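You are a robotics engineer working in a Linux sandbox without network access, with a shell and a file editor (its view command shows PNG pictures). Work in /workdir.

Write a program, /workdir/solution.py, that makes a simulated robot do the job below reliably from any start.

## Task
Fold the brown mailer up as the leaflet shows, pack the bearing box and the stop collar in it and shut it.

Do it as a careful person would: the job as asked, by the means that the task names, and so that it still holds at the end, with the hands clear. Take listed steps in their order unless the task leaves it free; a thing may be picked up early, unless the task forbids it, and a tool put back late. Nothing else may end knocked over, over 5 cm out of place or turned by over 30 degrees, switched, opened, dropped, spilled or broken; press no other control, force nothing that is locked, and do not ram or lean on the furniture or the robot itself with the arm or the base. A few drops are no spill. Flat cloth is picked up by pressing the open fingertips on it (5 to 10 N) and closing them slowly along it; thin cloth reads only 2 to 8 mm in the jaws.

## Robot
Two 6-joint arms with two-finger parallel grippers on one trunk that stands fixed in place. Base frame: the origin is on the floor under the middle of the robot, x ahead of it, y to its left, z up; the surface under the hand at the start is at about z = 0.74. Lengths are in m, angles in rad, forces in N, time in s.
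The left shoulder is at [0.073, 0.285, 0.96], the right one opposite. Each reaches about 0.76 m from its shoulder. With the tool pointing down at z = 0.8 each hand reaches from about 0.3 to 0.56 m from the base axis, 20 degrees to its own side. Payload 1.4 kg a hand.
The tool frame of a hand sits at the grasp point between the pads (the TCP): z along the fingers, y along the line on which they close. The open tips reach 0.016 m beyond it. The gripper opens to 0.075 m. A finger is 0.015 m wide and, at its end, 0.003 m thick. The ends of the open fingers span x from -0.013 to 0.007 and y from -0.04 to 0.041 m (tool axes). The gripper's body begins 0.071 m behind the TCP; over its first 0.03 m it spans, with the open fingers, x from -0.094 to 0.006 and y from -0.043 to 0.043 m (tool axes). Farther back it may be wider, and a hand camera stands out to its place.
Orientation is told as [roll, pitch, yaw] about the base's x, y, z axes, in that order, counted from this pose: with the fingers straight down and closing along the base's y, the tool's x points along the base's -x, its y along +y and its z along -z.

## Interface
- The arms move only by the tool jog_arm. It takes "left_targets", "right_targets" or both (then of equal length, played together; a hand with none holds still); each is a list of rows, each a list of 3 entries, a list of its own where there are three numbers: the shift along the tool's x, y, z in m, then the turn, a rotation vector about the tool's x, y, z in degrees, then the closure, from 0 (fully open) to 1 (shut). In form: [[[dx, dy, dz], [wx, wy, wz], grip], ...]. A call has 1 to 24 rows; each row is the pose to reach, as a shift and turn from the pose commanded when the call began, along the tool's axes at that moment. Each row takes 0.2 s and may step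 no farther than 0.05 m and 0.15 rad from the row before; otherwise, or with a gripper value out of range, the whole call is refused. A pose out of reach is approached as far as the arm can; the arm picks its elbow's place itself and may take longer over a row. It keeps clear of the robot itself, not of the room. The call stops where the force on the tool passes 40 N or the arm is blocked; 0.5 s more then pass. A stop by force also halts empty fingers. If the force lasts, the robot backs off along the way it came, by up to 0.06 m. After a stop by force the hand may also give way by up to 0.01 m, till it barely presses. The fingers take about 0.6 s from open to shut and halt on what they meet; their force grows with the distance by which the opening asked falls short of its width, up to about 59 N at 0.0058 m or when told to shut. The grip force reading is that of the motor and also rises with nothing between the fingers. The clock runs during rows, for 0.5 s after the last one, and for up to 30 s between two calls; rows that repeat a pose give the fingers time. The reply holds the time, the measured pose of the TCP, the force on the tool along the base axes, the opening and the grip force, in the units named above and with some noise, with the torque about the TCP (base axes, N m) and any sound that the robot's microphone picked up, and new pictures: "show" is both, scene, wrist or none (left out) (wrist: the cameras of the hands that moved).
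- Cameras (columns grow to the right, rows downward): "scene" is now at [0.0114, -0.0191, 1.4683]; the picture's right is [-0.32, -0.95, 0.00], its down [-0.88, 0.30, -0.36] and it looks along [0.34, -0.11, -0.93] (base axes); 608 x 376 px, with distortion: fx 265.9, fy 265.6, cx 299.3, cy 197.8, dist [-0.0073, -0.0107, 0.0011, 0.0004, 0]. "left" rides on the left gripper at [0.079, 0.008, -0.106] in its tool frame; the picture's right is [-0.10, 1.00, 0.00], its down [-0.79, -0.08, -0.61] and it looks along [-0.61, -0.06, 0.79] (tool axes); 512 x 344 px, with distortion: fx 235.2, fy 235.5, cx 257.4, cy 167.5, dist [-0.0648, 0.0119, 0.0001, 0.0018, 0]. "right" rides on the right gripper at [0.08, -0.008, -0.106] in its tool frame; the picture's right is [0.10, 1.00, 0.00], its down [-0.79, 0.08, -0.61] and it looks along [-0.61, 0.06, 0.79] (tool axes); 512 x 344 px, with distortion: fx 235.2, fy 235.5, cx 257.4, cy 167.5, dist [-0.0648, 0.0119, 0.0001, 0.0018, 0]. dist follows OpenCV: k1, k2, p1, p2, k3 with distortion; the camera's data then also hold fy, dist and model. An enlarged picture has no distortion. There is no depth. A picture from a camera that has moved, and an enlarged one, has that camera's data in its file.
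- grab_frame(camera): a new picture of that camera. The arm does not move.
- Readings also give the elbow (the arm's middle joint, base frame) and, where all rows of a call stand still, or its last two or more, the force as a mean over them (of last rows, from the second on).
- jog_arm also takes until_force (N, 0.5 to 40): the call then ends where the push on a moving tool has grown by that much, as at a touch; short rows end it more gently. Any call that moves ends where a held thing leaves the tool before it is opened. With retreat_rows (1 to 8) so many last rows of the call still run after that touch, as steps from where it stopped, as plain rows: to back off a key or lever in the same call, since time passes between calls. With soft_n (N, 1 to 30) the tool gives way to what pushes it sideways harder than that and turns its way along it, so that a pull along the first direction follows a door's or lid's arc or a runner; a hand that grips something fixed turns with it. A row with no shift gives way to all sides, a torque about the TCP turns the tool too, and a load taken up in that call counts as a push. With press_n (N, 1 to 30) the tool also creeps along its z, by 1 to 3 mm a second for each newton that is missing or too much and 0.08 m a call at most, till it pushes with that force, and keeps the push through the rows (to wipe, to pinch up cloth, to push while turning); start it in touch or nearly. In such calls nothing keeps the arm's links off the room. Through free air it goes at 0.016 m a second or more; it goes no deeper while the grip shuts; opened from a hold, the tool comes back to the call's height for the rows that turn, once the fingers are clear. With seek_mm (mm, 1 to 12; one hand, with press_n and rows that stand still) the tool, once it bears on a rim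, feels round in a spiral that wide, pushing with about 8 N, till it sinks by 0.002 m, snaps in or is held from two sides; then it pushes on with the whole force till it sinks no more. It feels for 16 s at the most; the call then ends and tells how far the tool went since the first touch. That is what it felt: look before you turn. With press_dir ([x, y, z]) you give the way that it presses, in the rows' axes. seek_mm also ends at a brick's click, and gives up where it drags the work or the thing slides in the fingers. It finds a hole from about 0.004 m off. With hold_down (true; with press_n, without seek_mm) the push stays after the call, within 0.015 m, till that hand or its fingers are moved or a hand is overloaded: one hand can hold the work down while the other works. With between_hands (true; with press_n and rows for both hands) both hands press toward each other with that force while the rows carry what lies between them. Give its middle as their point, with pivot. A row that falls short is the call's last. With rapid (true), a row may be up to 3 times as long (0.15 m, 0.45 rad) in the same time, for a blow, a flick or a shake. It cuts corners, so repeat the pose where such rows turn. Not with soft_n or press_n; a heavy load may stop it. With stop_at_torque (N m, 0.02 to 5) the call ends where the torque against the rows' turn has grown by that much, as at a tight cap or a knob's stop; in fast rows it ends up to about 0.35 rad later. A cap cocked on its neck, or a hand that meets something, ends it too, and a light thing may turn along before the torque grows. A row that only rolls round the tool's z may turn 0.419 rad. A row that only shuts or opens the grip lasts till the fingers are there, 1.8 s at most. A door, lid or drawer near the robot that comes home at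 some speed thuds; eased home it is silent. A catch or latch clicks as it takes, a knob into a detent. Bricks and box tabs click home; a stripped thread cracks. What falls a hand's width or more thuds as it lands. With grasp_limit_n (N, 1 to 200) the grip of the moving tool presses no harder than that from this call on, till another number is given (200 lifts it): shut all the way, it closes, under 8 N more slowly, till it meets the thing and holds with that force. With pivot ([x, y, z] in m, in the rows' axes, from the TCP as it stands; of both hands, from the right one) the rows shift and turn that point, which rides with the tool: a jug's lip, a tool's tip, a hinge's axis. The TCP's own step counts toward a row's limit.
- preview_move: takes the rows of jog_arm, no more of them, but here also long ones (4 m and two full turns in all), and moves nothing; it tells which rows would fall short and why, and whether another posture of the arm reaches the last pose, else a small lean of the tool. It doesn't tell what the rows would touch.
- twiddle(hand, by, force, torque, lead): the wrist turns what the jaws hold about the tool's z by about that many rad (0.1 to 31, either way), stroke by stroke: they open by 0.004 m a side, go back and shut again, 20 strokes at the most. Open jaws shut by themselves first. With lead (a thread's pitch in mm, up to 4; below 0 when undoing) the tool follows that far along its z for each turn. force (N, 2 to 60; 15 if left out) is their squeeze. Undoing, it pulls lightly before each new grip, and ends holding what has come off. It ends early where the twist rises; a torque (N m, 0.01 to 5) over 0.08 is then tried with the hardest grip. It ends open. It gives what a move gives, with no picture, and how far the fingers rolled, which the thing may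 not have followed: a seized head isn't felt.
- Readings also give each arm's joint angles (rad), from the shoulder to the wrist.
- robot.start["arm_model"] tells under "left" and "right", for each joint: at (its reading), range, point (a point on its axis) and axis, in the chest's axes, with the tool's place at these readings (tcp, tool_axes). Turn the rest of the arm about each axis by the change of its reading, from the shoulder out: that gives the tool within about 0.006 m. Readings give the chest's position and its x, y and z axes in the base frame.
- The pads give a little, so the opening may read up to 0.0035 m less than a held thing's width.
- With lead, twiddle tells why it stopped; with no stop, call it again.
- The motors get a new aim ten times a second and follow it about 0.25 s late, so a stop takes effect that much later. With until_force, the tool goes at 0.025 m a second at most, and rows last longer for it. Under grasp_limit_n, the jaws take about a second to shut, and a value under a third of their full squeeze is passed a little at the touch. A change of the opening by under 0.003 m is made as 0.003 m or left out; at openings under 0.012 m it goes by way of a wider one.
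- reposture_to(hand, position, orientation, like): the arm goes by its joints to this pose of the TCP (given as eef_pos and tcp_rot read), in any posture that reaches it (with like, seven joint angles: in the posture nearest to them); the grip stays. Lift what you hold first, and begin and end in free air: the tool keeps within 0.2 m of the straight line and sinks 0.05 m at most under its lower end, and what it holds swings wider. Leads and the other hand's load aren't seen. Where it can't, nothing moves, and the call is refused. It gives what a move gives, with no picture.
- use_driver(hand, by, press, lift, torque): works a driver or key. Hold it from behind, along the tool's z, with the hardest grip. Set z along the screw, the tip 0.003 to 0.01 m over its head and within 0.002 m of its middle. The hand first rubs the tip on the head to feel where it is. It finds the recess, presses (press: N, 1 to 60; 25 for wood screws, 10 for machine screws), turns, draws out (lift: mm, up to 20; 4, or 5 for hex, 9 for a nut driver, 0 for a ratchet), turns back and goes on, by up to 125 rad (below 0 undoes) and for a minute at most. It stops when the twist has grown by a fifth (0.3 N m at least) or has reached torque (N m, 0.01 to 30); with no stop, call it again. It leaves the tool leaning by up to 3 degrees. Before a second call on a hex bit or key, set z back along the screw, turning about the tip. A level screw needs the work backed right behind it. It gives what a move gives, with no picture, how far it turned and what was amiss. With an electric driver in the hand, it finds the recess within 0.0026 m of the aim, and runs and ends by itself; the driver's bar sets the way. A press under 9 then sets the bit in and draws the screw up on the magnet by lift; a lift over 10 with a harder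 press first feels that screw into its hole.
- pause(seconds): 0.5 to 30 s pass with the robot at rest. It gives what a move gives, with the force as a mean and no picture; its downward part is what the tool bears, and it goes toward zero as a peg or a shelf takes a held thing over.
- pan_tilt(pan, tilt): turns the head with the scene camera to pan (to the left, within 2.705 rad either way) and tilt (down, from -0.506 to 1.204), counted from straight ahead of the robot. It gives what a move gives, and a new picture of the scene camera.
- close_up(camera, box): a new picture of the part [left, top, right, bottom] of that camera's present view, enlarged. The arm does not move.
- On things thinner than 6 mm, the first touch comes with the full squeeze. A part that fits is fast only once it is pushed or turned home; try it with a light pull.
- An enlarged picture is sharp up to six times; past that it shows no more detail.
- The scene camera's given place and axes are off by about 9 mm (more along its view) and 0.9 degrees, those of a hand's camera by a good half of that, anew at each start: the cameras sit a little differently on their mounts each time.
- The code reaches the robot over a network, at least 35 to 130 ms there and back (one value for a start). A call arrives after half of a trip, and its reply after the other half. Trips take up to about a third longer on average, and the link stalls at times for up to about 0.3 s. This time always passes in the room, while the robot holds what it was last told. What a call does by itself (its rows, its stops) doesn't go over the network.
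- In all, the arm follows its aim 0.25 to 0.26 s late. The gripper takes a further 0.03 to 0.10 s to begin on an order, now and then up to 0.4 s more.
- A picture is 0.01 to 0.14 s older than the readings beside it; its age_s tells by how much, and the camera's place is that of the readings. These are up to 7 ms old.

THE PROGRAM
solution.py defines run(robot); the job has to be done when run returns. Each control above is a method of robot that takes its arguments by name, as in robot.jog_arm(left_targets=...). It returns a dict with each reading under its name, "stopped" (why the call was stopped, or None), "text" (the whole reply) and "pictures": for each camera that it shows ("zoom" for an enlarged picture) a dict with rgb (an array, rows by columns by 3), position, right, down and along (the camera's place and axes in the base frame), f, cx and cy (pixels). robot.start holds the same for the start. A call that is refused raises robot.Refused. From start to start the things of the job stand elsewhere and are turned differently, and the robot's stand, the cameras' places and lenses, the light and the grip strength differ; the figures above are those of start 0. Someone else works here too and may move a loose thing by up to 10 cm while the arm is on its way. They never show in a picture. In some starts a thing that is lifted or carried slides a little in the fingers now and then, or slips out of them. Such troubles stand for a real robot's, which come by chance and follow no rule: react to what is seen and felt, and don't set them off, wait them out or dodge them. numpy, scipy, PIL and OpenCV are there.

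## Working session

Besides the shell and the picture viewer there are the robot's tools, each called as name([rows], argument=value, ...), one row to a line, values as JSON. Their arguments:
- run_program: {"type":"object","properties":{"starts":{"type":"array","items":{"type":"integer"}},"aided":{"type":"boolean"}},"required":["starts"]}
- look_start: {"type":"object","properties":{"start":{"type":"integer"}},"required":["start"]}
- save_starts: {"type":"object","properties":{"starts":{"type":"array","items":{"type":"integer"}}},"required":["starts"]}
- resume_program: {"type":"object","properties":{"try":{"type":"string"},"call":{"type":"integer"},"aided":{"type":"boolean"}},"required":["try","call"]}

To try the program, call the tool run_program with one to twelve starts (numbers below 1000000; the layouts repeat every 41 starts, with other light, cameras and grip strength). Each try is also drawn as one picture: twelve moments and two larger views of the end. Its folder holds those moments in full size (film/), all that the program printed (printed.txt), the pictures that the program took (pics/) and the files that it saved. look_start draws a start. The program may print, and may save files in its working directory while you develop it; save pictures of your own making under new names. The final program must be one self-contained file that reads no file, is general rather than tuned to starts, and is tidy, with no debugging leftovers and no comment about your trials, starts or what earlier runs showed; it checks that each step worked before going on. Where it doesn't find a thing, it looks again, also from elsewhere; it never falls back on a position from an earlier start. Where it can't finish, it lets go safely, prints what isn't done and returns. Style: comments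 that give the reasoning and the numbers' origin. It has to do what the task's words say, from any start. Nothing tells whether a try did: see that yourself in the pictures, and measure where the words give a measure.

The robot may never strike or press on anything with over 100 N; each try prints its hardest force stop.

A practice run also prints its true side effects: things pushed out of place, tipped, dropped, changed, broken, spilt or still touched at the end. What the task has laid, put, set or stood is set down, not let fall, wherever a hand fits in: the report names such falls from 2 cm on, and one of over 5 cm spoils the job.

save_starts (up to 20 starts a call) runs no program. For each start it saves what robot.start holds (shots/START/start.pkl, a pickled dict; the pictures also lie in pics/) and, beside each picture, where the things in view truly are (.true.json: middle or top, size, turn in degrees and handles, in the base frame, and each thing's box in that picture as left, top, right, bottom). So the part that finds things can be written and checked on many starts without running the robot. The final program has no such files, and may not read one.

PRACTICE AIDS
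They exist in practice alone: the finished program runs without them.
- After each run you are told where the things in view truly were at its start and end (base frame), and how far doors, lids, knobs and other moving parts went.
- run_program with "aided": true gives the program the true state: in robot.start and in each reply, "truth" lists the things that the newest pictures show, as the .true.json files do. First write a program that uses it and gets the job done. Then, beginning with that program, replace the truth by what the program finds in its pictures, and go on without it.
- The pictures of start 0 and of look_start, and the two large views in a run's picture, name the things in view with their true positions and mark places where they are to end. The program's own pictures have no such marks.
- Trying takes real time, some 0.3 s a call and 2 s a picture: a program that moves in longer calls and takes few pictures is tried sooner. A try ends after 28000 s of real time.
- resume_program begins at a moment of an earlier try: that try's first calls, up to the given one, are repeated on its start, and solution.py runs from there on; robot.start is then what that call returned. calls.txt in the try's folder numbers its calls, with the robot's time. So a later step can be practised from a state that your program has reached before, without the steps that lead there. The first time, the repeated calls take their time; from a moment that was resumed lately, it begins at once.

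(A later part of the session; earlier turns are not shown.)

```bash
cd /workdir; wc -l src/*.py; cat src/f_rig.py
```

```text
  102 src/a_geom.py
  125 src/b_arm.py
   89 src/c_mailer.py
  226 src/d_vision.py
    8 src/dev.py
  111 src/e_bench.py
   77 src/e_calib.py
  247 src/f_rig.py
  232 src/g_job.py
  146 src/h_fold.py
 1363 total
from e_bench import *  #DEV
import pickle  #DEV


# ---------------------------------------------------------------- moving and looking

# Moves are written in a frame that lies on the bench, mostly the mailer's. AHEAD is the
# frame of a mailer that squarely faces the robot: x to the robot's right, y away from it.
AHEAD = -90.0
UPRIGHT = turn(2, -AHEAD) @ TOOL_DOWN      # fingers down, closing along x, camera toward -y


def attitude(lean_x, lean_y, roll):
    """An upright hand, rolled about the vertical and then leant over toward +x and +y."""
    return rot((-lean_y, lean_x, 0)) @ turn(2, roll) @ UPRIGHT


def attitude_of(R):
    back = -R[:, 2]
    lean = back[:2] * np.degrees(np.arccos(np.clip(back[2], -1, 1))) / (np.linalg.norm(back[:2]) + 1e-9)
    camera = rot((-lean[1], lean[0], 0)).T @ R[:, 0]
    return vec(*lean, np.degrees(np.arctan2(camera[0], -camera[1])))


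class Way:
    """A waypoint in the base frame, kept as numbers that may be interpolated.

    point is where the tip of one finger's pad (finger = 1 or -1, along the tool's y) or the
    middle between both tips (0) is to be, and force is what it is to exert there."""

    def __init__(self, numbers):
        self.numbers = numbers
        self.point, self.force = numbers[0:3], numbers[3:6]
        self.width, self.offset = numbers[9], vec(0, numbers[10], TIP)
        R = turn(2, AHEAD) @ attitude(*numbers[6:9])
        self.pose = pose(R, self.point - R @ self.offset)

    @staticmethod
    def at(place, point, lean, width=0, finger=0, force=(0, 0, 0)):
        """From a point, lean (x, y, roll) and force given in the frame at place."""
        frame, extra = on_table(place), wrap(place[2] - AHEAD)
        lean = turn(2, extra) @ vec(*lean) + extra * UP
        return Way(np.r_[apply(frame, point), frame[:3, :3] @ force, lean, width, finger * width / 2])

    @staticmethod
    def of(T, width, side=0, force=(0, 0, 0)):
        """From a pose of the tool in the base frame, with the point side mm along the tool's y."""
        return Way(np.r_[apply(T, (0, side, TIP)), force, attitude_of(turn(2, -AHEAD) @ T[:3, :3]), width, side])

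    def turned(self, by):
        """Turned about its point by a rotation vector in the base frame."""
        numbers = self.numbers.copy()
        numbers[6:9] = attitude_of(turn(2, -AHEAD) @ rot(by) @ self.pose[:3, :3])
        return Way(numbers)

    def raised(self, height):
        return self.but(self.point + height * UP)

    def toward(self, other, share):
        return Way(self.numbers + share * (other.numbers - self.numbers))

    def but(self, point=None, force=None, width=None):
        numbers = self.numbers.copy()
        for part, value in ((slice(0, 3), point), (slice(3, 6), force)):
            if value is not None:
                numbers[part] = value
        if width is not None:
            numbers[9:] = width, numbers[10] * width / max(self.width, 1e-6)
        return Way(numbers)


class Rig:
    """The robot, with moves through true waypoints and pictures with true poses."""

    def __init__(self, robot):
        self.robot, self.reply = robot, robot.start
        self.arms = {hand: Arm(hand) for hand in SIDE}
        self.calibration = Calibration(self.arms)
        self.commanded, self.way, self.gripping, self.unsure = {}, {}, set(), set()
        self.overview = self.bench = None
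        self.calls, self.truth = 0, {}  #DEV
        for hand in SIDE:
            self.take_pose(hand)

    def call(self, name, **arguments):
        self.calls += 1  #DEV
        reply = getattr(self.robot, name)(**arguments)
        if 'left_joint angles' in reply:
            self.reply = reply
        self.note(name, reply)  #DEV
        return reply

    def joints(self, hand):
        return self.arms[hand].joints(self.reply)

    def width(self, hand):
        return 1000 * self.reply[hand + '_grip_width']

    def load(self, hand):
        """Force on the tool along the base axes."""
        return np.array(self.reply.get(hand + '_mean force', self.reply[hand + '_contact_force']), float)

    def tool(self, hand):
        return self.arms[hand].true_pose(self.joints(hand), load=self.load(hand), at=self.way[hand].offset)

    def here(self, hand, force=(0, 0, 0), side=None):
        """A waypoint where the hand has truly come to rest: its force is then the only one."""
        way = self.way[hand]
        return Way.of(self.tool(hand), way.width, way.offset[1] if side is None else side, force)

    def point(self, hand):
        """Where the point of the present waypoint has truly got to."""
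        return apply(self.tool(hand), self.way[hand].offset)

    def take_pose(self, hand):
        """Goes on from where the arm stands, as the robot does after a stop."""
        T, old = self.arms[hand].true_pose(self.joints(hand)), self.way.get(hand)
        self.commanded[hand] = self.arms[hand].chain(self.joints(hand))[0]
        self.way[hand] = Way.of(T, old.width, old.offset[1]) if old else Way.of(T, self.width(hand))

    def aim(self, hand, way):
        return self.arms[hand].aim(way.pose, way.point, way.force)

    def go(self, paths, step=45, settle=0, **options):
        """Plays {hand: waypoints} together, step mm in each row of 0.2 s."""
        paths = {hand: path if isinstance(path, list) else [path] for hand, path in paths.items()}
        rows, now = [], {hand: self.way[hand] for hand in paths}
        for i in range(max(map(len, paths.values()))):
            goal = {hand: path[min(i, len(path) - 1)] for hand, path in paths.items()}
            count = 1
            for hand in paths:
                before = self.aim(hand, now[hand]) if rows else self.commanded[hand]
                change = as_nudge(inverse(before) @ self.aim(hand, goal[hand]))
                # 8 degrees keep a row within the 0.15 rad that it may turn
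                count = max(count, np.linalg.norm(change[:3]) / step, np.linalg.norm(change[3:]) / 8)
                if goal[hand].force.any():      # the jaws act sooner than the arm, so in touch they go slowly
                    count = max(count, abs(goal[hand].width - now[hand].width) / 4)
            count = int(np.ceil(count - 0.01))
            rows += [{hand: now[hand].toward(goal[hand], (k + 1) / count) for hand in paths} for k in range(count)]
            now = goal
        self.play(rows + rows[-1:] * settle, **options)

    def play(self, rows, **options):
        """Sends rows of waypoints, split where one would step too far, 24 to a call."""
        hands, steps = list(rows[0]), []
        before = {hand: self.commanded[hand] for hand in hands}
        for row in rows:
            change = {hand: as_nudge(inverse(before[hand]) @ self.aim(hand, row[hand])) for hand in hands}
            count = int(max(max(np.linalg.norm(c[:3]) / 49, np.linalg.norm(c[3:]) / 8.5) for c in change.values())) + 1
            steps += [(row, {hand: before[hand] @ nudge(change[hand] * (k + 1) / count) for hand in hands})
                      for k in range(count)]
            before = steps[-1][1]
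        self.check(rows)  #DEV
        for first in range(0, len(steps), 24):
            chunk, targets = steps[first:first + 24], {}
            for hand in hands:
                shifts = [as_nudge(inverse(self.commanded[hand]) @ poses[hand]) for _, poses in chunk]
                targets[hand + '_targets'] = [
                    [(shift[:3] / 1000).tolist(), shift[3:].tolist(),
                     1.0 if hand in self.gripping else float(np.clip(1 - row[hand].width / OPENING, 0, 1))]
                    for shift, (row, _) in zip(shifts, chunk)]
                self.way[hand], self.commanded[hand] = chunk[-1][0][hand], chunk[-1][1][hand]
            reply = self.call('jog_arm', **targets, **options)
            short = [hand for hand in hands if f'{hand} hand out of reach' in reply['text']]
            if reply['stopped'] or short:
                for hand in SIDE if reply['stopped'] else short:
                    self.take_pose(hand)
                    self.unsure.add(hand)
                raise Missed(reply['stopped'] or 'a pose was out of reach')

    def confirm(self, hand):
        """An arm settles for a moment after a stop, so its aim is known anew only by an absolute move."""
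        T = self.commanded[hand]
        try:
            self.call('reposture_to', hand=hand, position=(T[:3, 3] / 1000).tolist(),
                      orientation=Rotation.from_matrix(T[:3, :3] @ TOOL_DOWN).as_euler('xyz').tolist(),
                      like=list(self.reply[hand + '_joint angles']))
            self.unsure.discard(hand)
        except self.robot.Refused:
            pass

    def room(self, hand, poses, width=OPENING):
        """Clearance of the hand in each pose from shelf, leaflet and joint limits (3 mm to the degree)."""
        points = apply(poses, hand_points(width))
        shelf = np.linalg.norm(np.maximum(np.maximum(SHELF.min(0) - points, points - SHELF.max(0)), 0), axis=-1)
        gaps = np.minimum(shelf - 8, self.bench.leaflet_gap(points) if self.bench else 99)
        return np.minimum(gaps.min(-1), 3 * self.arms[hand].margin(poses))

    def room_along(self, hand, ways):
        return self.room(hand, np.array([way.pose for way in ways])).min()

    def picture(self, data, hand=None):
        """A picture with its true pose and the robot's own parts marked."""
        picture = Picture(data)
        picture.arm = self.arms.get(hand)
        if hand:
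            picture.joints = self.joints(hand)
            picture.mount = inverse(picture.arm.chain(picture.joints)[0]) @ picture.told
        picture.pose = self.calibration.camera(picture)
        solids = [SHELF]
        for name, arm in self.arms.items():
            solids += arm.solids(self.joints(name), self.width(name))
        picture.hide(solids, 6 if hand else int(picture.focal[0] / 130))
        self.pictures = getattr(self, 'pictures', [])[-3:] + [picture]  #DEV
        return picture

    def hand_picture(self, hand):
        return self.picture(self.call('grab_frame', camera=hand)['pictures'][hand], hand)

    def scene_picture(self):
        """The head looks straight ahead and as far down as it can, and is never moved again."""
        self.overview = self.picture(self.call('pan_tilt', pan=0.0, tilt=1.2)['pictures']['scene'])
        return self.overview

    def close_up(self, points):
        """An enlarged part of the scene camera's view that holds these points."""
        pixels = self.overview.project(points)
        middle, half = (pixels.max(0) + pixels.min(0)) / 2, (pixels.max(0) - pixels.min(0)) / 2 + 6
        size = vec(*self.overview.size[::-1]) - 1
        half = np.minimum(max(half / size) * size, size / 2)
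        middle = np.clip(middle, half, size - half)
        box = [int(round(v)) for v in (*(middle - half), *(middle + half))]
        return self.picture(self.call('close_up', camera='scene', box=box)['pictures']['zoom'])
    #DEV<
    def note(self, name, reply):
        for t in reply.get('truth') or []: self.truth[t['name'].replace('brown mailer ','')]=t
        self.fresh=[t['name'].replace('brown mailer ','') for t in reply.get('truth') or []]
        if reply.get('stopped'): log('STOP',self.calls,reply['stopped'])
        for line in reply['text'].splitlines():
            if line and not line.startswith(('t:','left_','right_','chest','head','truth','{','[')) and not any(k in line for k in('stops so far','stopped in row','picture','joints allow','taken','cx and cy')) and len(line)<400: log('  >',self.calls,line)
    def check(self, rows):
        for hand in rows[0]:
            m=min(self.arms[hand].margin(r[hand].pose) for r in rows)
            if m<2: log('REACH',self.calls+1,hand,round(m,1),*[self.arms[hand].solve(r[hand].pose)[0].round() for r in rows if self.arms[hand].margin(r[hand].pose)==m][:1])
            if m<-4: raise Failed('reach')
        import sys; sys.path.insert(0,'/workdir'); from plan import handpts,cKDTree
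        worst={}
        for r in rows:
            W={**self.way,**r}; P={h:apply(W[h].pose,handpts(int(round(W[h].width/5)*5))) for h in SIDE}
            d={'hands':cKDTree(P['left'][::2]).query(P['right'][::2],distance_upper_bound=40)[0].min()-8}
            for h in r:
                far=np.linalg.norm(P[h]-apply(W[h].pose,TIP*UP),axis=1)>55
                d['table '+h]=P[h][far,2].min()-TABLE+5; d['shelf '+h]=np.linalg.norm(np.maximum(np.maximum(SHELF.min(0)-P[h],P[h]-SHELF.max(0)),0),axis=1).min()
            for k,v in d.items(): worst[k]=min(worst.get(k,99),v)
        bad={k:round(v) for k,v in worst.items() if v<14}
        if bad: log('NEAR',self.calls+1,bad)
    #DEV>
```

```bash
cd /workdir; cat src/g_job.py src/h_fold.py
```

```text
from f_rig import *  #DEV


# ---------------------------------------------------------------- the job

class Job:
    def __init__(self, robot):
        self.rig = Rig(robot)
        self.place, self.angles = None, {}
        self.items = goods()

    def rest(self, *hands, out=300):
        self.rig.go({hand: Way.at((0, 0, AHEAD), (-out * SIDE[hand], 340, 210), (0, 0, 0), OPENING) for hand in hands or SIDE})
        for hand in sorted(self.rig.unsure & set(hands or SIDE)):
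            self.rig.confirm(hand)

    def stand_aside(self):
        self.rig.go({hand: [Way.at((0, 0, AHEAD), (-420 * s, 340, 215), (0, -10, 0), OPENING),
                            Way.at((0, 0, AHEAD), (-600 * s, 240, 220), (20 * s, -10, 40 * s), OPENING)]
                     for hand, s in SIDE.items()})

    def see(self, item, picture, around=None):
        """Looks for the item in a picture and notes its place; tells whether it was found."""
        spot = item.spot(picture, self.rig.bench, around)
        if spot is not None and picture is self.rig.overview:
            picture = self.rig.close_up(block((-65, 65), (-65, 65), (0,)) + (*spot, TABLE))
        place = None if spot is None else item.fit(picture, spot)
        if place is not None:
            item.place = place
        return place is not None

    def grasps(self, item, place, pitches):
        """Ways to hold the item at place, the jaws level and square to its sides: (roll, pitch, way)."""
        turns = np.arange(0, 360, 15) if item.round else np.arange(0, 360, 90) + place[2] - AHEAD
        return [(roll, pitch, Way.at((*place[:2], AHEAD), (0, 0, 4 + 6 * abs(sin(pitch))),
                                     (pitch * sin(roll), -pitch * cos(roll), roll), OPENING))
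                for roll in wrap(turns) for pitch in pitches]

    def pick(self, item, hand, pitches):
        rig = self.rig
        for _ in range(6):
            def merit(grasp):
                roll, pitch, way = grasp
                return min(rig.room_along(hand, [way, way.raised(30), way.raised(70)]), 40) - 0.2 * abs(pitch) - 0.05 * abs(roll)
            aimed = item.place
            roll, pitch, way = max(self.grasps(item, aimed, pitches), key=merit)
            way = way.but(way.point - 8 * way.pose[:3, 2] / way.pose[2, 2] * (1, 1, 0))
            log('grasp', roll, pitch, merit((roll, pitch, way)))
            rig.go({hand: way.raised(60)}, settle=1)
            if not self.see(item, rig.hand_picture(hand), aimed):
                raise Failed('item')
            change = item.place - aimed
            if np.linalg.norm(change[:2]) > 15 or (not item.round and abs((change[2] + 45) % 90 - 45) > 6):
                continue
            way = way.but(way.point + (*change[:2], 0))
            rig.go({hand: [way.raised(30), way]}, step=15, settle=1)
            self.st('down', hand)
            rig.gripping.add(hand)
            rig.go({hand: way}, settle=4, grasp_limit_n=item.squeeze)
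            self.st('grip', hand)
            if abs(rig.width(hand) - item.width + 1.5) < 4:
                return roll, pitch, way
            self.release(hand)
        raise Failed('pick')

    def release(self, hand, width=OPENING, rise=60):
        rig = self.rig
        rig.gripping.discard(hand)
        way = rig.way[hand].but(width=width)
        rig.go({hand: [way] * 3 + [way.raised(rise)]}, step=20, grasp_limit_n=200)

    def park(self, item, hand, spot):
        rig = self.rig
        roll, pitch, way = self.pick(item, hand, (-20, 0, 20))
        goal = way.but(way.point + (*(spot - item.place[:2]), 0))
        rig.go({hand: [way.raised(14), goal.raised(14)]}, step=20)
        self.st('carried', hand)
        rig.go({hand: goal.raised(-2)}, step=8, settle=1)
        self.st('set', hand)
        self.release(hand)
        self.see(item, rig.hand_picture(hand), spot)

    def find_mailer(self):
        rig = self.rig
        self.rest(out=420)
        picture = rig.scene_picture()
        place, share = match_blank(picture, vec(400, -50), 300, np.arange(-180, 180, 4))
        log('blank', place, share)
        self.place = place

    def calibrate(self, leans):
        rig, calibration = self.rig, self.rig.calibration
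        calibration.places.append(self.place)
        calibration.add(rig.close_up(np.vstack(footprint(self.place, {}))))
        spots = apply(on_table(self.place), [(0, y, 0) for y in range(0, 161, 20)])
        for hand in SIDE:
            s = -SIDE[hand]
            for (lean_x, lean_y, roll), height in leans:
                lean = (s * lean_x, lean_y, s * roll)
                sight = attitude(*lean) @ (-73, 0, 122)
                ways = [Way.at((*spot[:2], AHEAD), height * sight / sight[2], lean, OPENING) for spot in spots]
                ways = [way for way in ways if rig.room(hand, way.pose) > 12]
                if ways:
                    rig.go({hand: min(ways, key=lambda way: abs(way.point[0] - 400))}, settle=2)
                    calibration.add(rig.hand_picture(hand))
            self.rest(hand)
        self.place = calibration.places[-1]
        rig.overview.pose = calibration.camera(rig.overview)
        log('calibrated', calibration.cost, self.place, *('\n' + str(a.errors.round(1)) for a in rig.arms.values()))

    def locate(self, names=(), spread=15, angle_spread=20):
        rig = self.rig
        picture = rig.close_up(np.vstack(footprint(self.place, self.angles)))
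        camera = inverse(picture.pose)

        def model(x):
            frame = camera @ on_table(x[:3])
            return [{n: frame @ T for n, T in panel_poses({**self.angles, **dict(zip(names, x[3:]))}).items()}]
        fit = EdgeFit([picture], model, np.r_[self.place, [self.angles.get(n, 0) for n in names]],
                      [spread, spread, spread / 3] + [angle_spread] * len(names), (20, 14, 9, 5, 3, 2))
        log('locate', fit.x.round(1), 'moved', (fit.x[:3] - self.place).round(1), fit.count(), round(fit.share(), 2), self.true())
        if fit.share() < 0.25:
            raise Missed('the mailer is not where it was')
        self.place = fit.x[:3]
        self.angles.update(zip(names, fit.x[3:]))

    def way(self, hand, point, lean, width=0, finger=0, force=(0, 0, 0)):
        """A waypoint in the mailer frame, written for the right hand and mirrored for the left."""
        s = -SIDE[hand]
        flip = vec(s, 1, 1)
        return Way.at(self.place, flip * point, vec(s, 1, s) * lean, width, s * finger, flip * force)

    def tip(self, hand):
        """Where the hand's point is, in the coordinates of way()."""
        return apply(inverse(on_table(self.place)), self.rig.point(hand)) * (-SIDE[hand], 1, 1)

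    def touch(self, hand, way, height=70):
        """Comes down on a waypoint. Joint friction keeps the hand up to 5 mm above its aim."""
        self.rig.go({hand: [way.raised(height), way.raised(12)]})
        self.rig.go({hand: way.raised(-7)}, step=7, settle=1)

    def hold(self, hand, spot, lean=(25, 0, 90), width=OPENING, force=20, height=70):
        way = self.way(hand, (*spot, CARD), lean, width)
        self.touch(hand, way, height)
        self.rig.go({hand: self.rig.here(hand, force * unit(0.6 * way.pose[:3, 2] - UP))}, step=14, settle=1)
        self.st('hold', hand)

    def let_go(self, hand, shift=(0, 0, 60)):
        here = self.rig.here(hand)
        shift = turn(2, self.place[2]) @ (vec(-SIDE[hand], 1, 1) * shift)
        self.rig.go({hand: [here, here.but(here.point + shift)]}, step=25)

    def peel(self, hand, edge, heading, to, lean=0):
        rig, edge, out = self.rig, vec(*edge, 0), vec(cos(heading), sin(heading), 0)
        inner = -1 if heading < -45 else 1
        level = rot(lean * out) @ attitude(0, 0, heading + 90 * (1 - inner))
        middle = edge + (4 - OPENING / 2) * out + (CARD / 2 + 6 * abs(sin(lean))) * UP
        down = self.way(hand, middle, attitude_of(rot(-2.5 * np.cross(out, UP)) @ level), OPENING)
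        side = -SIDE[hand] * inner
        hinge, press = np.cross(-side * down.pose[:3, 1], UP), unit(0.4 * down.pose[:3, 2] - UP)
        self.touch(hand, down)
        self.cop('touch', hand)
        for _ in range(2):
            rig.go({hand: rig.here(hand, 26 * press, side * OPENING / 4)}, step=14, settle=2)
            self.cop('down', hand)
        rig.gripping.add(hand)
        rig.go({hand: rig.way[hand].but(width=OPENING - 4)}, settle=4, grasp_limit_n=9)
        self.cop('closed', hand)
        width = rig.width(hand)
        pivot = Way.of(rig.tool(hand), width, side * width / 2)
        rig.play([{hand: pivot.turned(tilt * hinge).but(force=(26 - 4 * tilt / to) * press)}
                  for tilt in (-1, -0.5, 0, 0.5, 1, 1.5, 2, 3, *np.linspace(4, to, 10))])
        self.cop('tilted', hand)
        held = rig.width(hand) > 56
        rig.gripping.discard(hand)
        rig.play([{hand: rig.way[hand].but(force=force * press, width=OPENING)} for force in (20, 16, 12, 8, 4)], grasp_limit_n=200)
        rig.go({hand: [rig.here(hand).raised(8), down.raised(60)]}, step=25)
        return held

    def slide(self, goal, corners, squeeze=3):
        rig, place = self.rig, self.place
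        change = vec(*(goal[:2] - place[:2]), wrap(goal[2] - place[2]))

        def tip(hand, share, back, z, push=0, down=0, drag=0):
            spot, inward = vec(*corners[hand][:2], 0), vec(cos(corners[hand][2]), sin(corners[hand][2]), 0)
            here, ahead = on_table(place + share * change), on_table(place + (share + 0.01) * change)
            force = push * here[:3, :3] @ unit(sum(vec(*c[:2], 0) for c in corners.values()) - 2 * spot)
            force += drag * unit(apply(ahead, spot) - apply(here, spot)) - down * UP
            return self.upright(hand, apply(here, spot - back * inward + z * UP)).but(force=force)
        rig.go({h: [tip(h, 0, 14, 60), tip(h, 0, 14, 10)] for h in SIDE})
        rig.go({h: [tip(h, 0, 14, -1, 0, 2), tip(h, 0, 0, -1, squeeze + 1, 2)] for h in SIDE}, step=7, settle=1)
        self.st('in')
        rig.go({h: [tip(h, k, 0, -1, squeeze, 2, 2.2) for k in np.linspace(0, 1, 6)[1:]] for h in SIDE}, step=12, settle=2)
        self.place = np.array(goal, float)
        self.st('slid')
        rig.go({h: [tip(h, 1, 0, 0), tip(h, 1, 10, 8), tip(h, 1, 14, 60)] for h in SIDE}, step=20)

    @staticmethod
    def upright(hand, point):
        """A shut hand at a point of the bench, leaning just a little for reach or off the shelf."""
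        away = point[:2] - (60, 300 * SIDE[hand])
        lean = np.interp(np.linalg.norm(away), (400, 500), (0, -12)) * unit(away) + (np.interp(point[0], (200, 260), (12, 0)), 0)
        return Way(np.r_[point, 0, 0, 0, -lean[1], lean[0], -60 * SIDE[hand] + 0.4 * angle(away[1], away[0]), 0, 0])

    def snap(self, tag, half=170, centre=(0, 0, 40)):  #DEV
        p = self.rig.close_up(apply(on_table(self.place), block((-half, half), (-half * .6, half * .6), (0,)) + centre))  #DEV
        cv2.imwrite(f'{self.rig.calls:03d}_{tag}.png', p.rgb[..., ::-1].astype(np.uint8))  #DEV
    #DEV<
    def peek(self,hand,tag,k=1,half=22):
        rig=self.rig; c=Picture(rig.robot.start['pictures'][hand]) if False else None
        T=rig.way[hand].offset*(1,k,1); a=rig.arms[hand]; s=-SIDE[hand]
        R=np.column_stack([(0.1*s,1,0),(-.79,.08*s,-.61),(-.61,.06*s,.79)]); q=R.T@(T+(3,0,0)-vec(79.5,-8*s,-106)); u=vec(257,167)+235*q[:2]/q[2]
        r=rig.call('close_up',camera=hand,box=[int(u[0]-half*1.5),int(u[1]-half),int(u[0]+half*1.5),int(u[1]+half)])
        cv2.imwrite(f'{rig.calls:03d}_{tag}.png',r['pictures']['zoom']['rgb'][...,::-1])
    def true(self):
        T=self.rig.truth; ab=lambda n:''.join(w[0] for w in n.split()).upper() if ' ' in n else n
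        if 'brown mailer' not in T: return ''
        m=T['brown mailer']
        return '| '+' '.join(f"{ab(n)}={T[n]['now']:.0f}" for n in sorted(self.rig.fresh) if 'now' in T[n] and abs(T[n]['now'])>0.6)+f" M{[round(1000*c) for c in m['centre']]} {m['yaw']}"+(f" tilt {m['tilt']}" if m['tilt'] else '')
    def cop(self,tag,hand):
        rig=self.rig; T=rig.tool(hand); F=T[:3,:3].T@rig.load(hand); M=T[:3,:3].T@np.array(rig.reply[hand+'_moment'])*1000; G=inverse(on_table(self.place))@T; w=rig.width(hand)
        log(rig.calls,tag,'cop %.0f'%((M[0]+16*F[1])/F[2]) if abs(F[2])>2 else '','F',F.round(1),'tips',*(apply(G,(0,k*w/2,16)).round(1) for k in (1,-1)),'w%.1f'%w,'g',rig.reply[hand+'_gripper_force'],self.true())
    def st(self,tag,*hands):
        rig=self.rig; F=inverse(on_table(self.place))
        log(rig.calls,f"{rig.reply['t']:.0f}s",tag,*(f"{h[0]} {apply(F,rig.point(h)).round(1)} e{(F[:3,:3]@(rig.point(h)-rig.way[h].point)).round(0)} F{(F[:3,:3]@rig.load(h)).round(1)} w{rig.width(h):.1f}" for h in hands or SIDE),self.true())
    def save(self,tag=''):
        r=self.rig.robot; self.rig.robot=None; rep=self.rig.reply; self.rig.reply={k:v for k,v in rep.items() if k!='pictures'}
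        pickle.dump(self,open(f'state_{self.rig.calls}.pkl','wb')); self.rig.robot=r; log('SAVED',self.rig.calls,tag)
    @classmethod
    def restore(cls,robot,run,n):
        j=pickle.load(open(f'/workdir/runs/{run}/state_{n}.pkl','rb')); j.__class__=cls; j.rig.robot=robot; j.rig.unsure=getattr(j.rig,'unsure',set()); j.rig.gripping=getattr(j.rig,'gripping',set()); j.items=getattr(j,'items',goods()); j.rig.bench=getattr(j.rig,'bench',None); return j
    #DEV>
from g_job import *  #DEV


def between(value, knots, *columns):
    return vec(*(np.interp(value, knots, column) for column in columns))


class Folder(Job):
    def on(self, name, x, y, z=0, **angles):
        """A point of a panel's flat outline in the mailer frame, and the way that folds the panel."""
        T = panel_poses({**self.angles, **{n.replace('_', ' '): a for n, a in angles.items()}})[name]
        return apply(T, (x, y, z)), T[:3, 2]

    def bend(self, hand, path, start, end, force, most, stride=14):
        rig, angles = self.rig, np.arange(start - 20, end + 20.0)
        track, reached = np.array([path(a).point for a in angles]), start
        for _ in range(30):
            way = path(min(reached + stride, end + 4))
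            rig.go({hand: way.but(force=force * way.force)}, step=14, settle=1)
            tip = rig.point(hand)
            reached = angles[np.linalg.norm(track - tip, axis=1).argmin()]
            self.st(f'bend {reached:.0f} f{force:.1f}', hand)
            force = max(force + 0.14 * (way.point - tip) @ way.force, 0)
            if reached >= end - 3 or force > most:
                break
        return reached

    def ease(self, hand, path, start, end):
        self.rig.go({hand: [path(a).but(force=0) for a in np.linspace(start, end, 7)[1:]]}, step=14)

    def crease(self, hand, s):
        rig, force, first = self.rig, 7, None
        for _ in range(10):
            _, y, z = self.tip(hand)
            fold = angle(z, s * y - WALL_Y)
            push = turn(2, self.place[2]) @ unit(vec(0, -s * sin(fold), cos(fold)) - 0.5 * UP)
            rig.go({hand: rig.here(hand, force * push)}, step=6, settle=2)
            _, y, z = self.tip(hand)
            fold = angle(z, s * y - WALL_Y)
            first = first or fold
            self.st(f'crease {force:.0f} {fold:.1f} {fold + (141 - first) / 2:.1f}', hand)
            if fold + (141 - first) / 2 > 156:
                break
            force = min(max(force + 2, 9 - rig.load(hand) @ push) if fold < first + 9 else force + 2, 36)
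        rig.go({hand: rig.here(hand, 5 * push)}, step=8)

    def behind_lid(self, hand):
        def path(fold):
            y, *lean, drag = between(
                fold, (0, 15, 35, 60, 80, 100, 112, 124, 135, 137), (186, 186, 186, 186, 186, 186, 186, 150, 108, 108),
                (60, 70, 72, 68, 58, 46, 40, 28, 18, 18), (-10, -10, -10, 0, 8, 14, 10, 10, 10, 10),
                (0, 0, 0, 0, 0, 0, 10, 35, 70, 70), (0, 0, 0, 0.4, 0.4, 0.4, 0.6, 0.6, 0.6, 0))
            point, push = self.on('lid', 68, y, -4, back=fold, lid=4)
            return self.way(hand, point, lean, 0, 0, unit(push - drag * vec(0, cos(fold), sin(fold))))
        return path

    def lift_back(self, hand):
        rig, other, path = self.rig, OTHER[hand], self.behind_lid(hand)
        self.peel(hand, (134.5, 186), 0, 32, 25)
        rig.go({hand: self.way(hand, (160, 186, 70), (50, -10, 0))})
        self.hold(other, (20, -14), (30, -16, 90), 0, 24)
        rig.go({hand: [self.way(hand, (x, 186, z), (lean, -10, 0), 0, 0, (-push, 0, 0.7 * push)) for x, z, lean, push in
                       ((150, 20, 55, 0), (145, 2, 55, 0), (118, 2, 55, 0), (92, 3, 57, 1.5), (66, 8, 60, 2))]}, step=15)
        self.st('under', hand)
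        reached = self.bend(hand, path, 8, 100, 2, 6)
        self.ease(hand, path, reached, 34)
        self.let_go(other, (130, -20, 110))
        self.let_go(hand, (110, 0, 10))
        self.angles.update({'back': 50, hand + ' wing': 20})

    def back_wall(self, hand):
        rig, other, path = self.rig, OTHER[hand], self.behind_lid(hand)
        self.hold(other, (168, 0), (40, 0, 90), OPENING, 30)
        start = path(36).but(force=0)
        rig.go({hand: [self.way(hand, (180, 40, 110), (40, -10, 40)), self.way(hand, (170, 165, 76), (70, -10, 0)), start]})
        self.bend(hand, path, 44, 134, 0.5, 6, 12)
        self.crease(hand, 1)
        self.ease(hand, path, 136, 80)
        self.let_go(hand, (100, 10, 20))
        self.let_go(other, (30, -10, 60))
        self.angles.update({'back': 92, 'left back ear': -38, 'right back ear': -38})

    def front_wall(self, hand):
        rig, other = self.rig, OTHER[hand]

        def path(x):
            def way(fold):
                lean = np.interp(fold, (20, 60, 110, 160), (28, 32, 25, 15))
                edge, push = self.on('front', x, -119, -CARD / 2, front=fold)
                along = vec(0, sin(lean), -cos(lean)) if fold < 90 - lean else vec(0, cos(fold), -sin(fold))
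                width = np.interp(fold, (90, 120), (50, 30))
                return self.way(hand, edge + 11 * along, (np.interp(fold, (10, 50), (5, 18)), -lean, 90), width, 1, push)
            return way
        self.hold(other, (55, -2), (28, 0, 90), 55, 28)
        rig.go({hand: [self.way(hand, p, (5, -28, 90), 50, 1) for p in ((55, -135, 70), (55, -130, 3), (55, -116, 3))]}, step=25)
        self.st('under', hand)
        reached = self.bend(hand, path(55), 8, 80, 3, 9)
        self.ease(hand, path(55), reached, 20)
        self.let_go(other, (10, 0, 100))
        self.hold(other, (168, 0), (40, 0, 90), OPENING, 30, height=110)
        rig.go({hand: path(-35)(20).but(force=0)}, step=25)
        self.bend(hand, path(-35), 30, 138, 1, 8)
        self.crease(hand, -1)
        self.ease(hand, path(-35), 136, 78)
        self.let_go(hand)
        self.let_go(other)
        self.angles.update({'front': 92, 'left front ear': -38, 'right front ear': -38})

    def ear(self, hand, wall):
        s, knots = (-1 if wall == 'front' else 1), (0, 30, 60, 90, 120, 145, 165)
        leans = (((53, 48, 42, 40, 38, 35, 35), (-22, -26, -24, -12, -3, 4, 6), (-25, -35, -50, -65, -72, -75, -75)) if s < 0 else
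                 ((58, 58, 57, 50, 40, 30, 22), (-12, -12, -13, -20, -30, -37, -39), (-12, -10, -15, -30, -45, -58, -68)))

        def path(fold, x=130, z=-4):
            point, push = self.on(f'right {wall} ear', x, 72 * s, z, **{f'right_{wall}_ear': fold})
            return self.way(hand, point, between(fold, knots, *leans), 0, 0, push)
        self.rig.go({hand: [self.way(hand, point, between(0, knots, *leans)) for point in ((160, 118 * s, 62), (110, 118 * s, 17))]})
        self.rig.go({hand: [path(-55, 122).but(force=0), path(-15).but(force=path(-15).force)]}, step=15)
        self.st('behind', hand)
        reached = self.bend(hand, path, -15, 165, 1.5, 5, stride=24)
        self.ease(hand, path, reached, 75)
        self.rig.go({hand: [path(75, 135, -16).but(force=0), path(75, 135, -30).but(force=0).raised(70)]}, step=25)
        self.angles[f'{hand} {wall} ear'] = 85
        self.st('free', hand)

    def astride(self, hand, point, tilt, lean, width, force=(0, 0, 0)):
        """The jaws across a side wall, tilted outward and leant toward the front; point is the inner tip."""
        return self.way(hand, point, attitude_of(turn(1, tilt) @ turn(0, lean) @ attitude(0, 0, 0)), width, 1, force)

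    def raising(self, hand):
        def path(fold):
            curl, tilt, depth, lean, width = between(fold, (0, 20, 45, 95), (10, 24, 24, 24), (52, 52, 50, 42), (8, 10, 13, 22),
                                                     (8, 12, 18, 20), (0, 0, 0, 56))
            edge, push = self.on('right inner', 223, -8, -CARD / 2 - 2, right_outer=fold, right_top=curl / 3, right_inner=2 * curl / 3)
            slope = max(fold + curl, 90 - tilt)
            return self.astride(hand, edge - depth * vec(cos(slope), 0, sin(slope)), tilt, lean, width, push)
        return path

    def rolling(self, hand):
        def path(curl):
            outer, inner, tilt, y, lean, back = between(
                curl, (25, 60, 90, 120, 150, 180), (96, 98, 92, 90, 90, 90), (16, 38, 52, 66, 78, 90), (42, 36, 25, 14, 5, 0),
                (-8, -14, -20, -20, -20, -20), (20, 23, 26, 26, 26, 26), (108, 100, 96, 96, 95.5, 95))
            point, push = self.on('right inner', 201, y, -CARD / 2 - 1, right_outer=outer, right_top=curl - inner, right_inner=inner)
            return self.astride(hand, point, tilt, lean, min((back - point[0]) / cos(tilt), OPENING), push)
        return path
```

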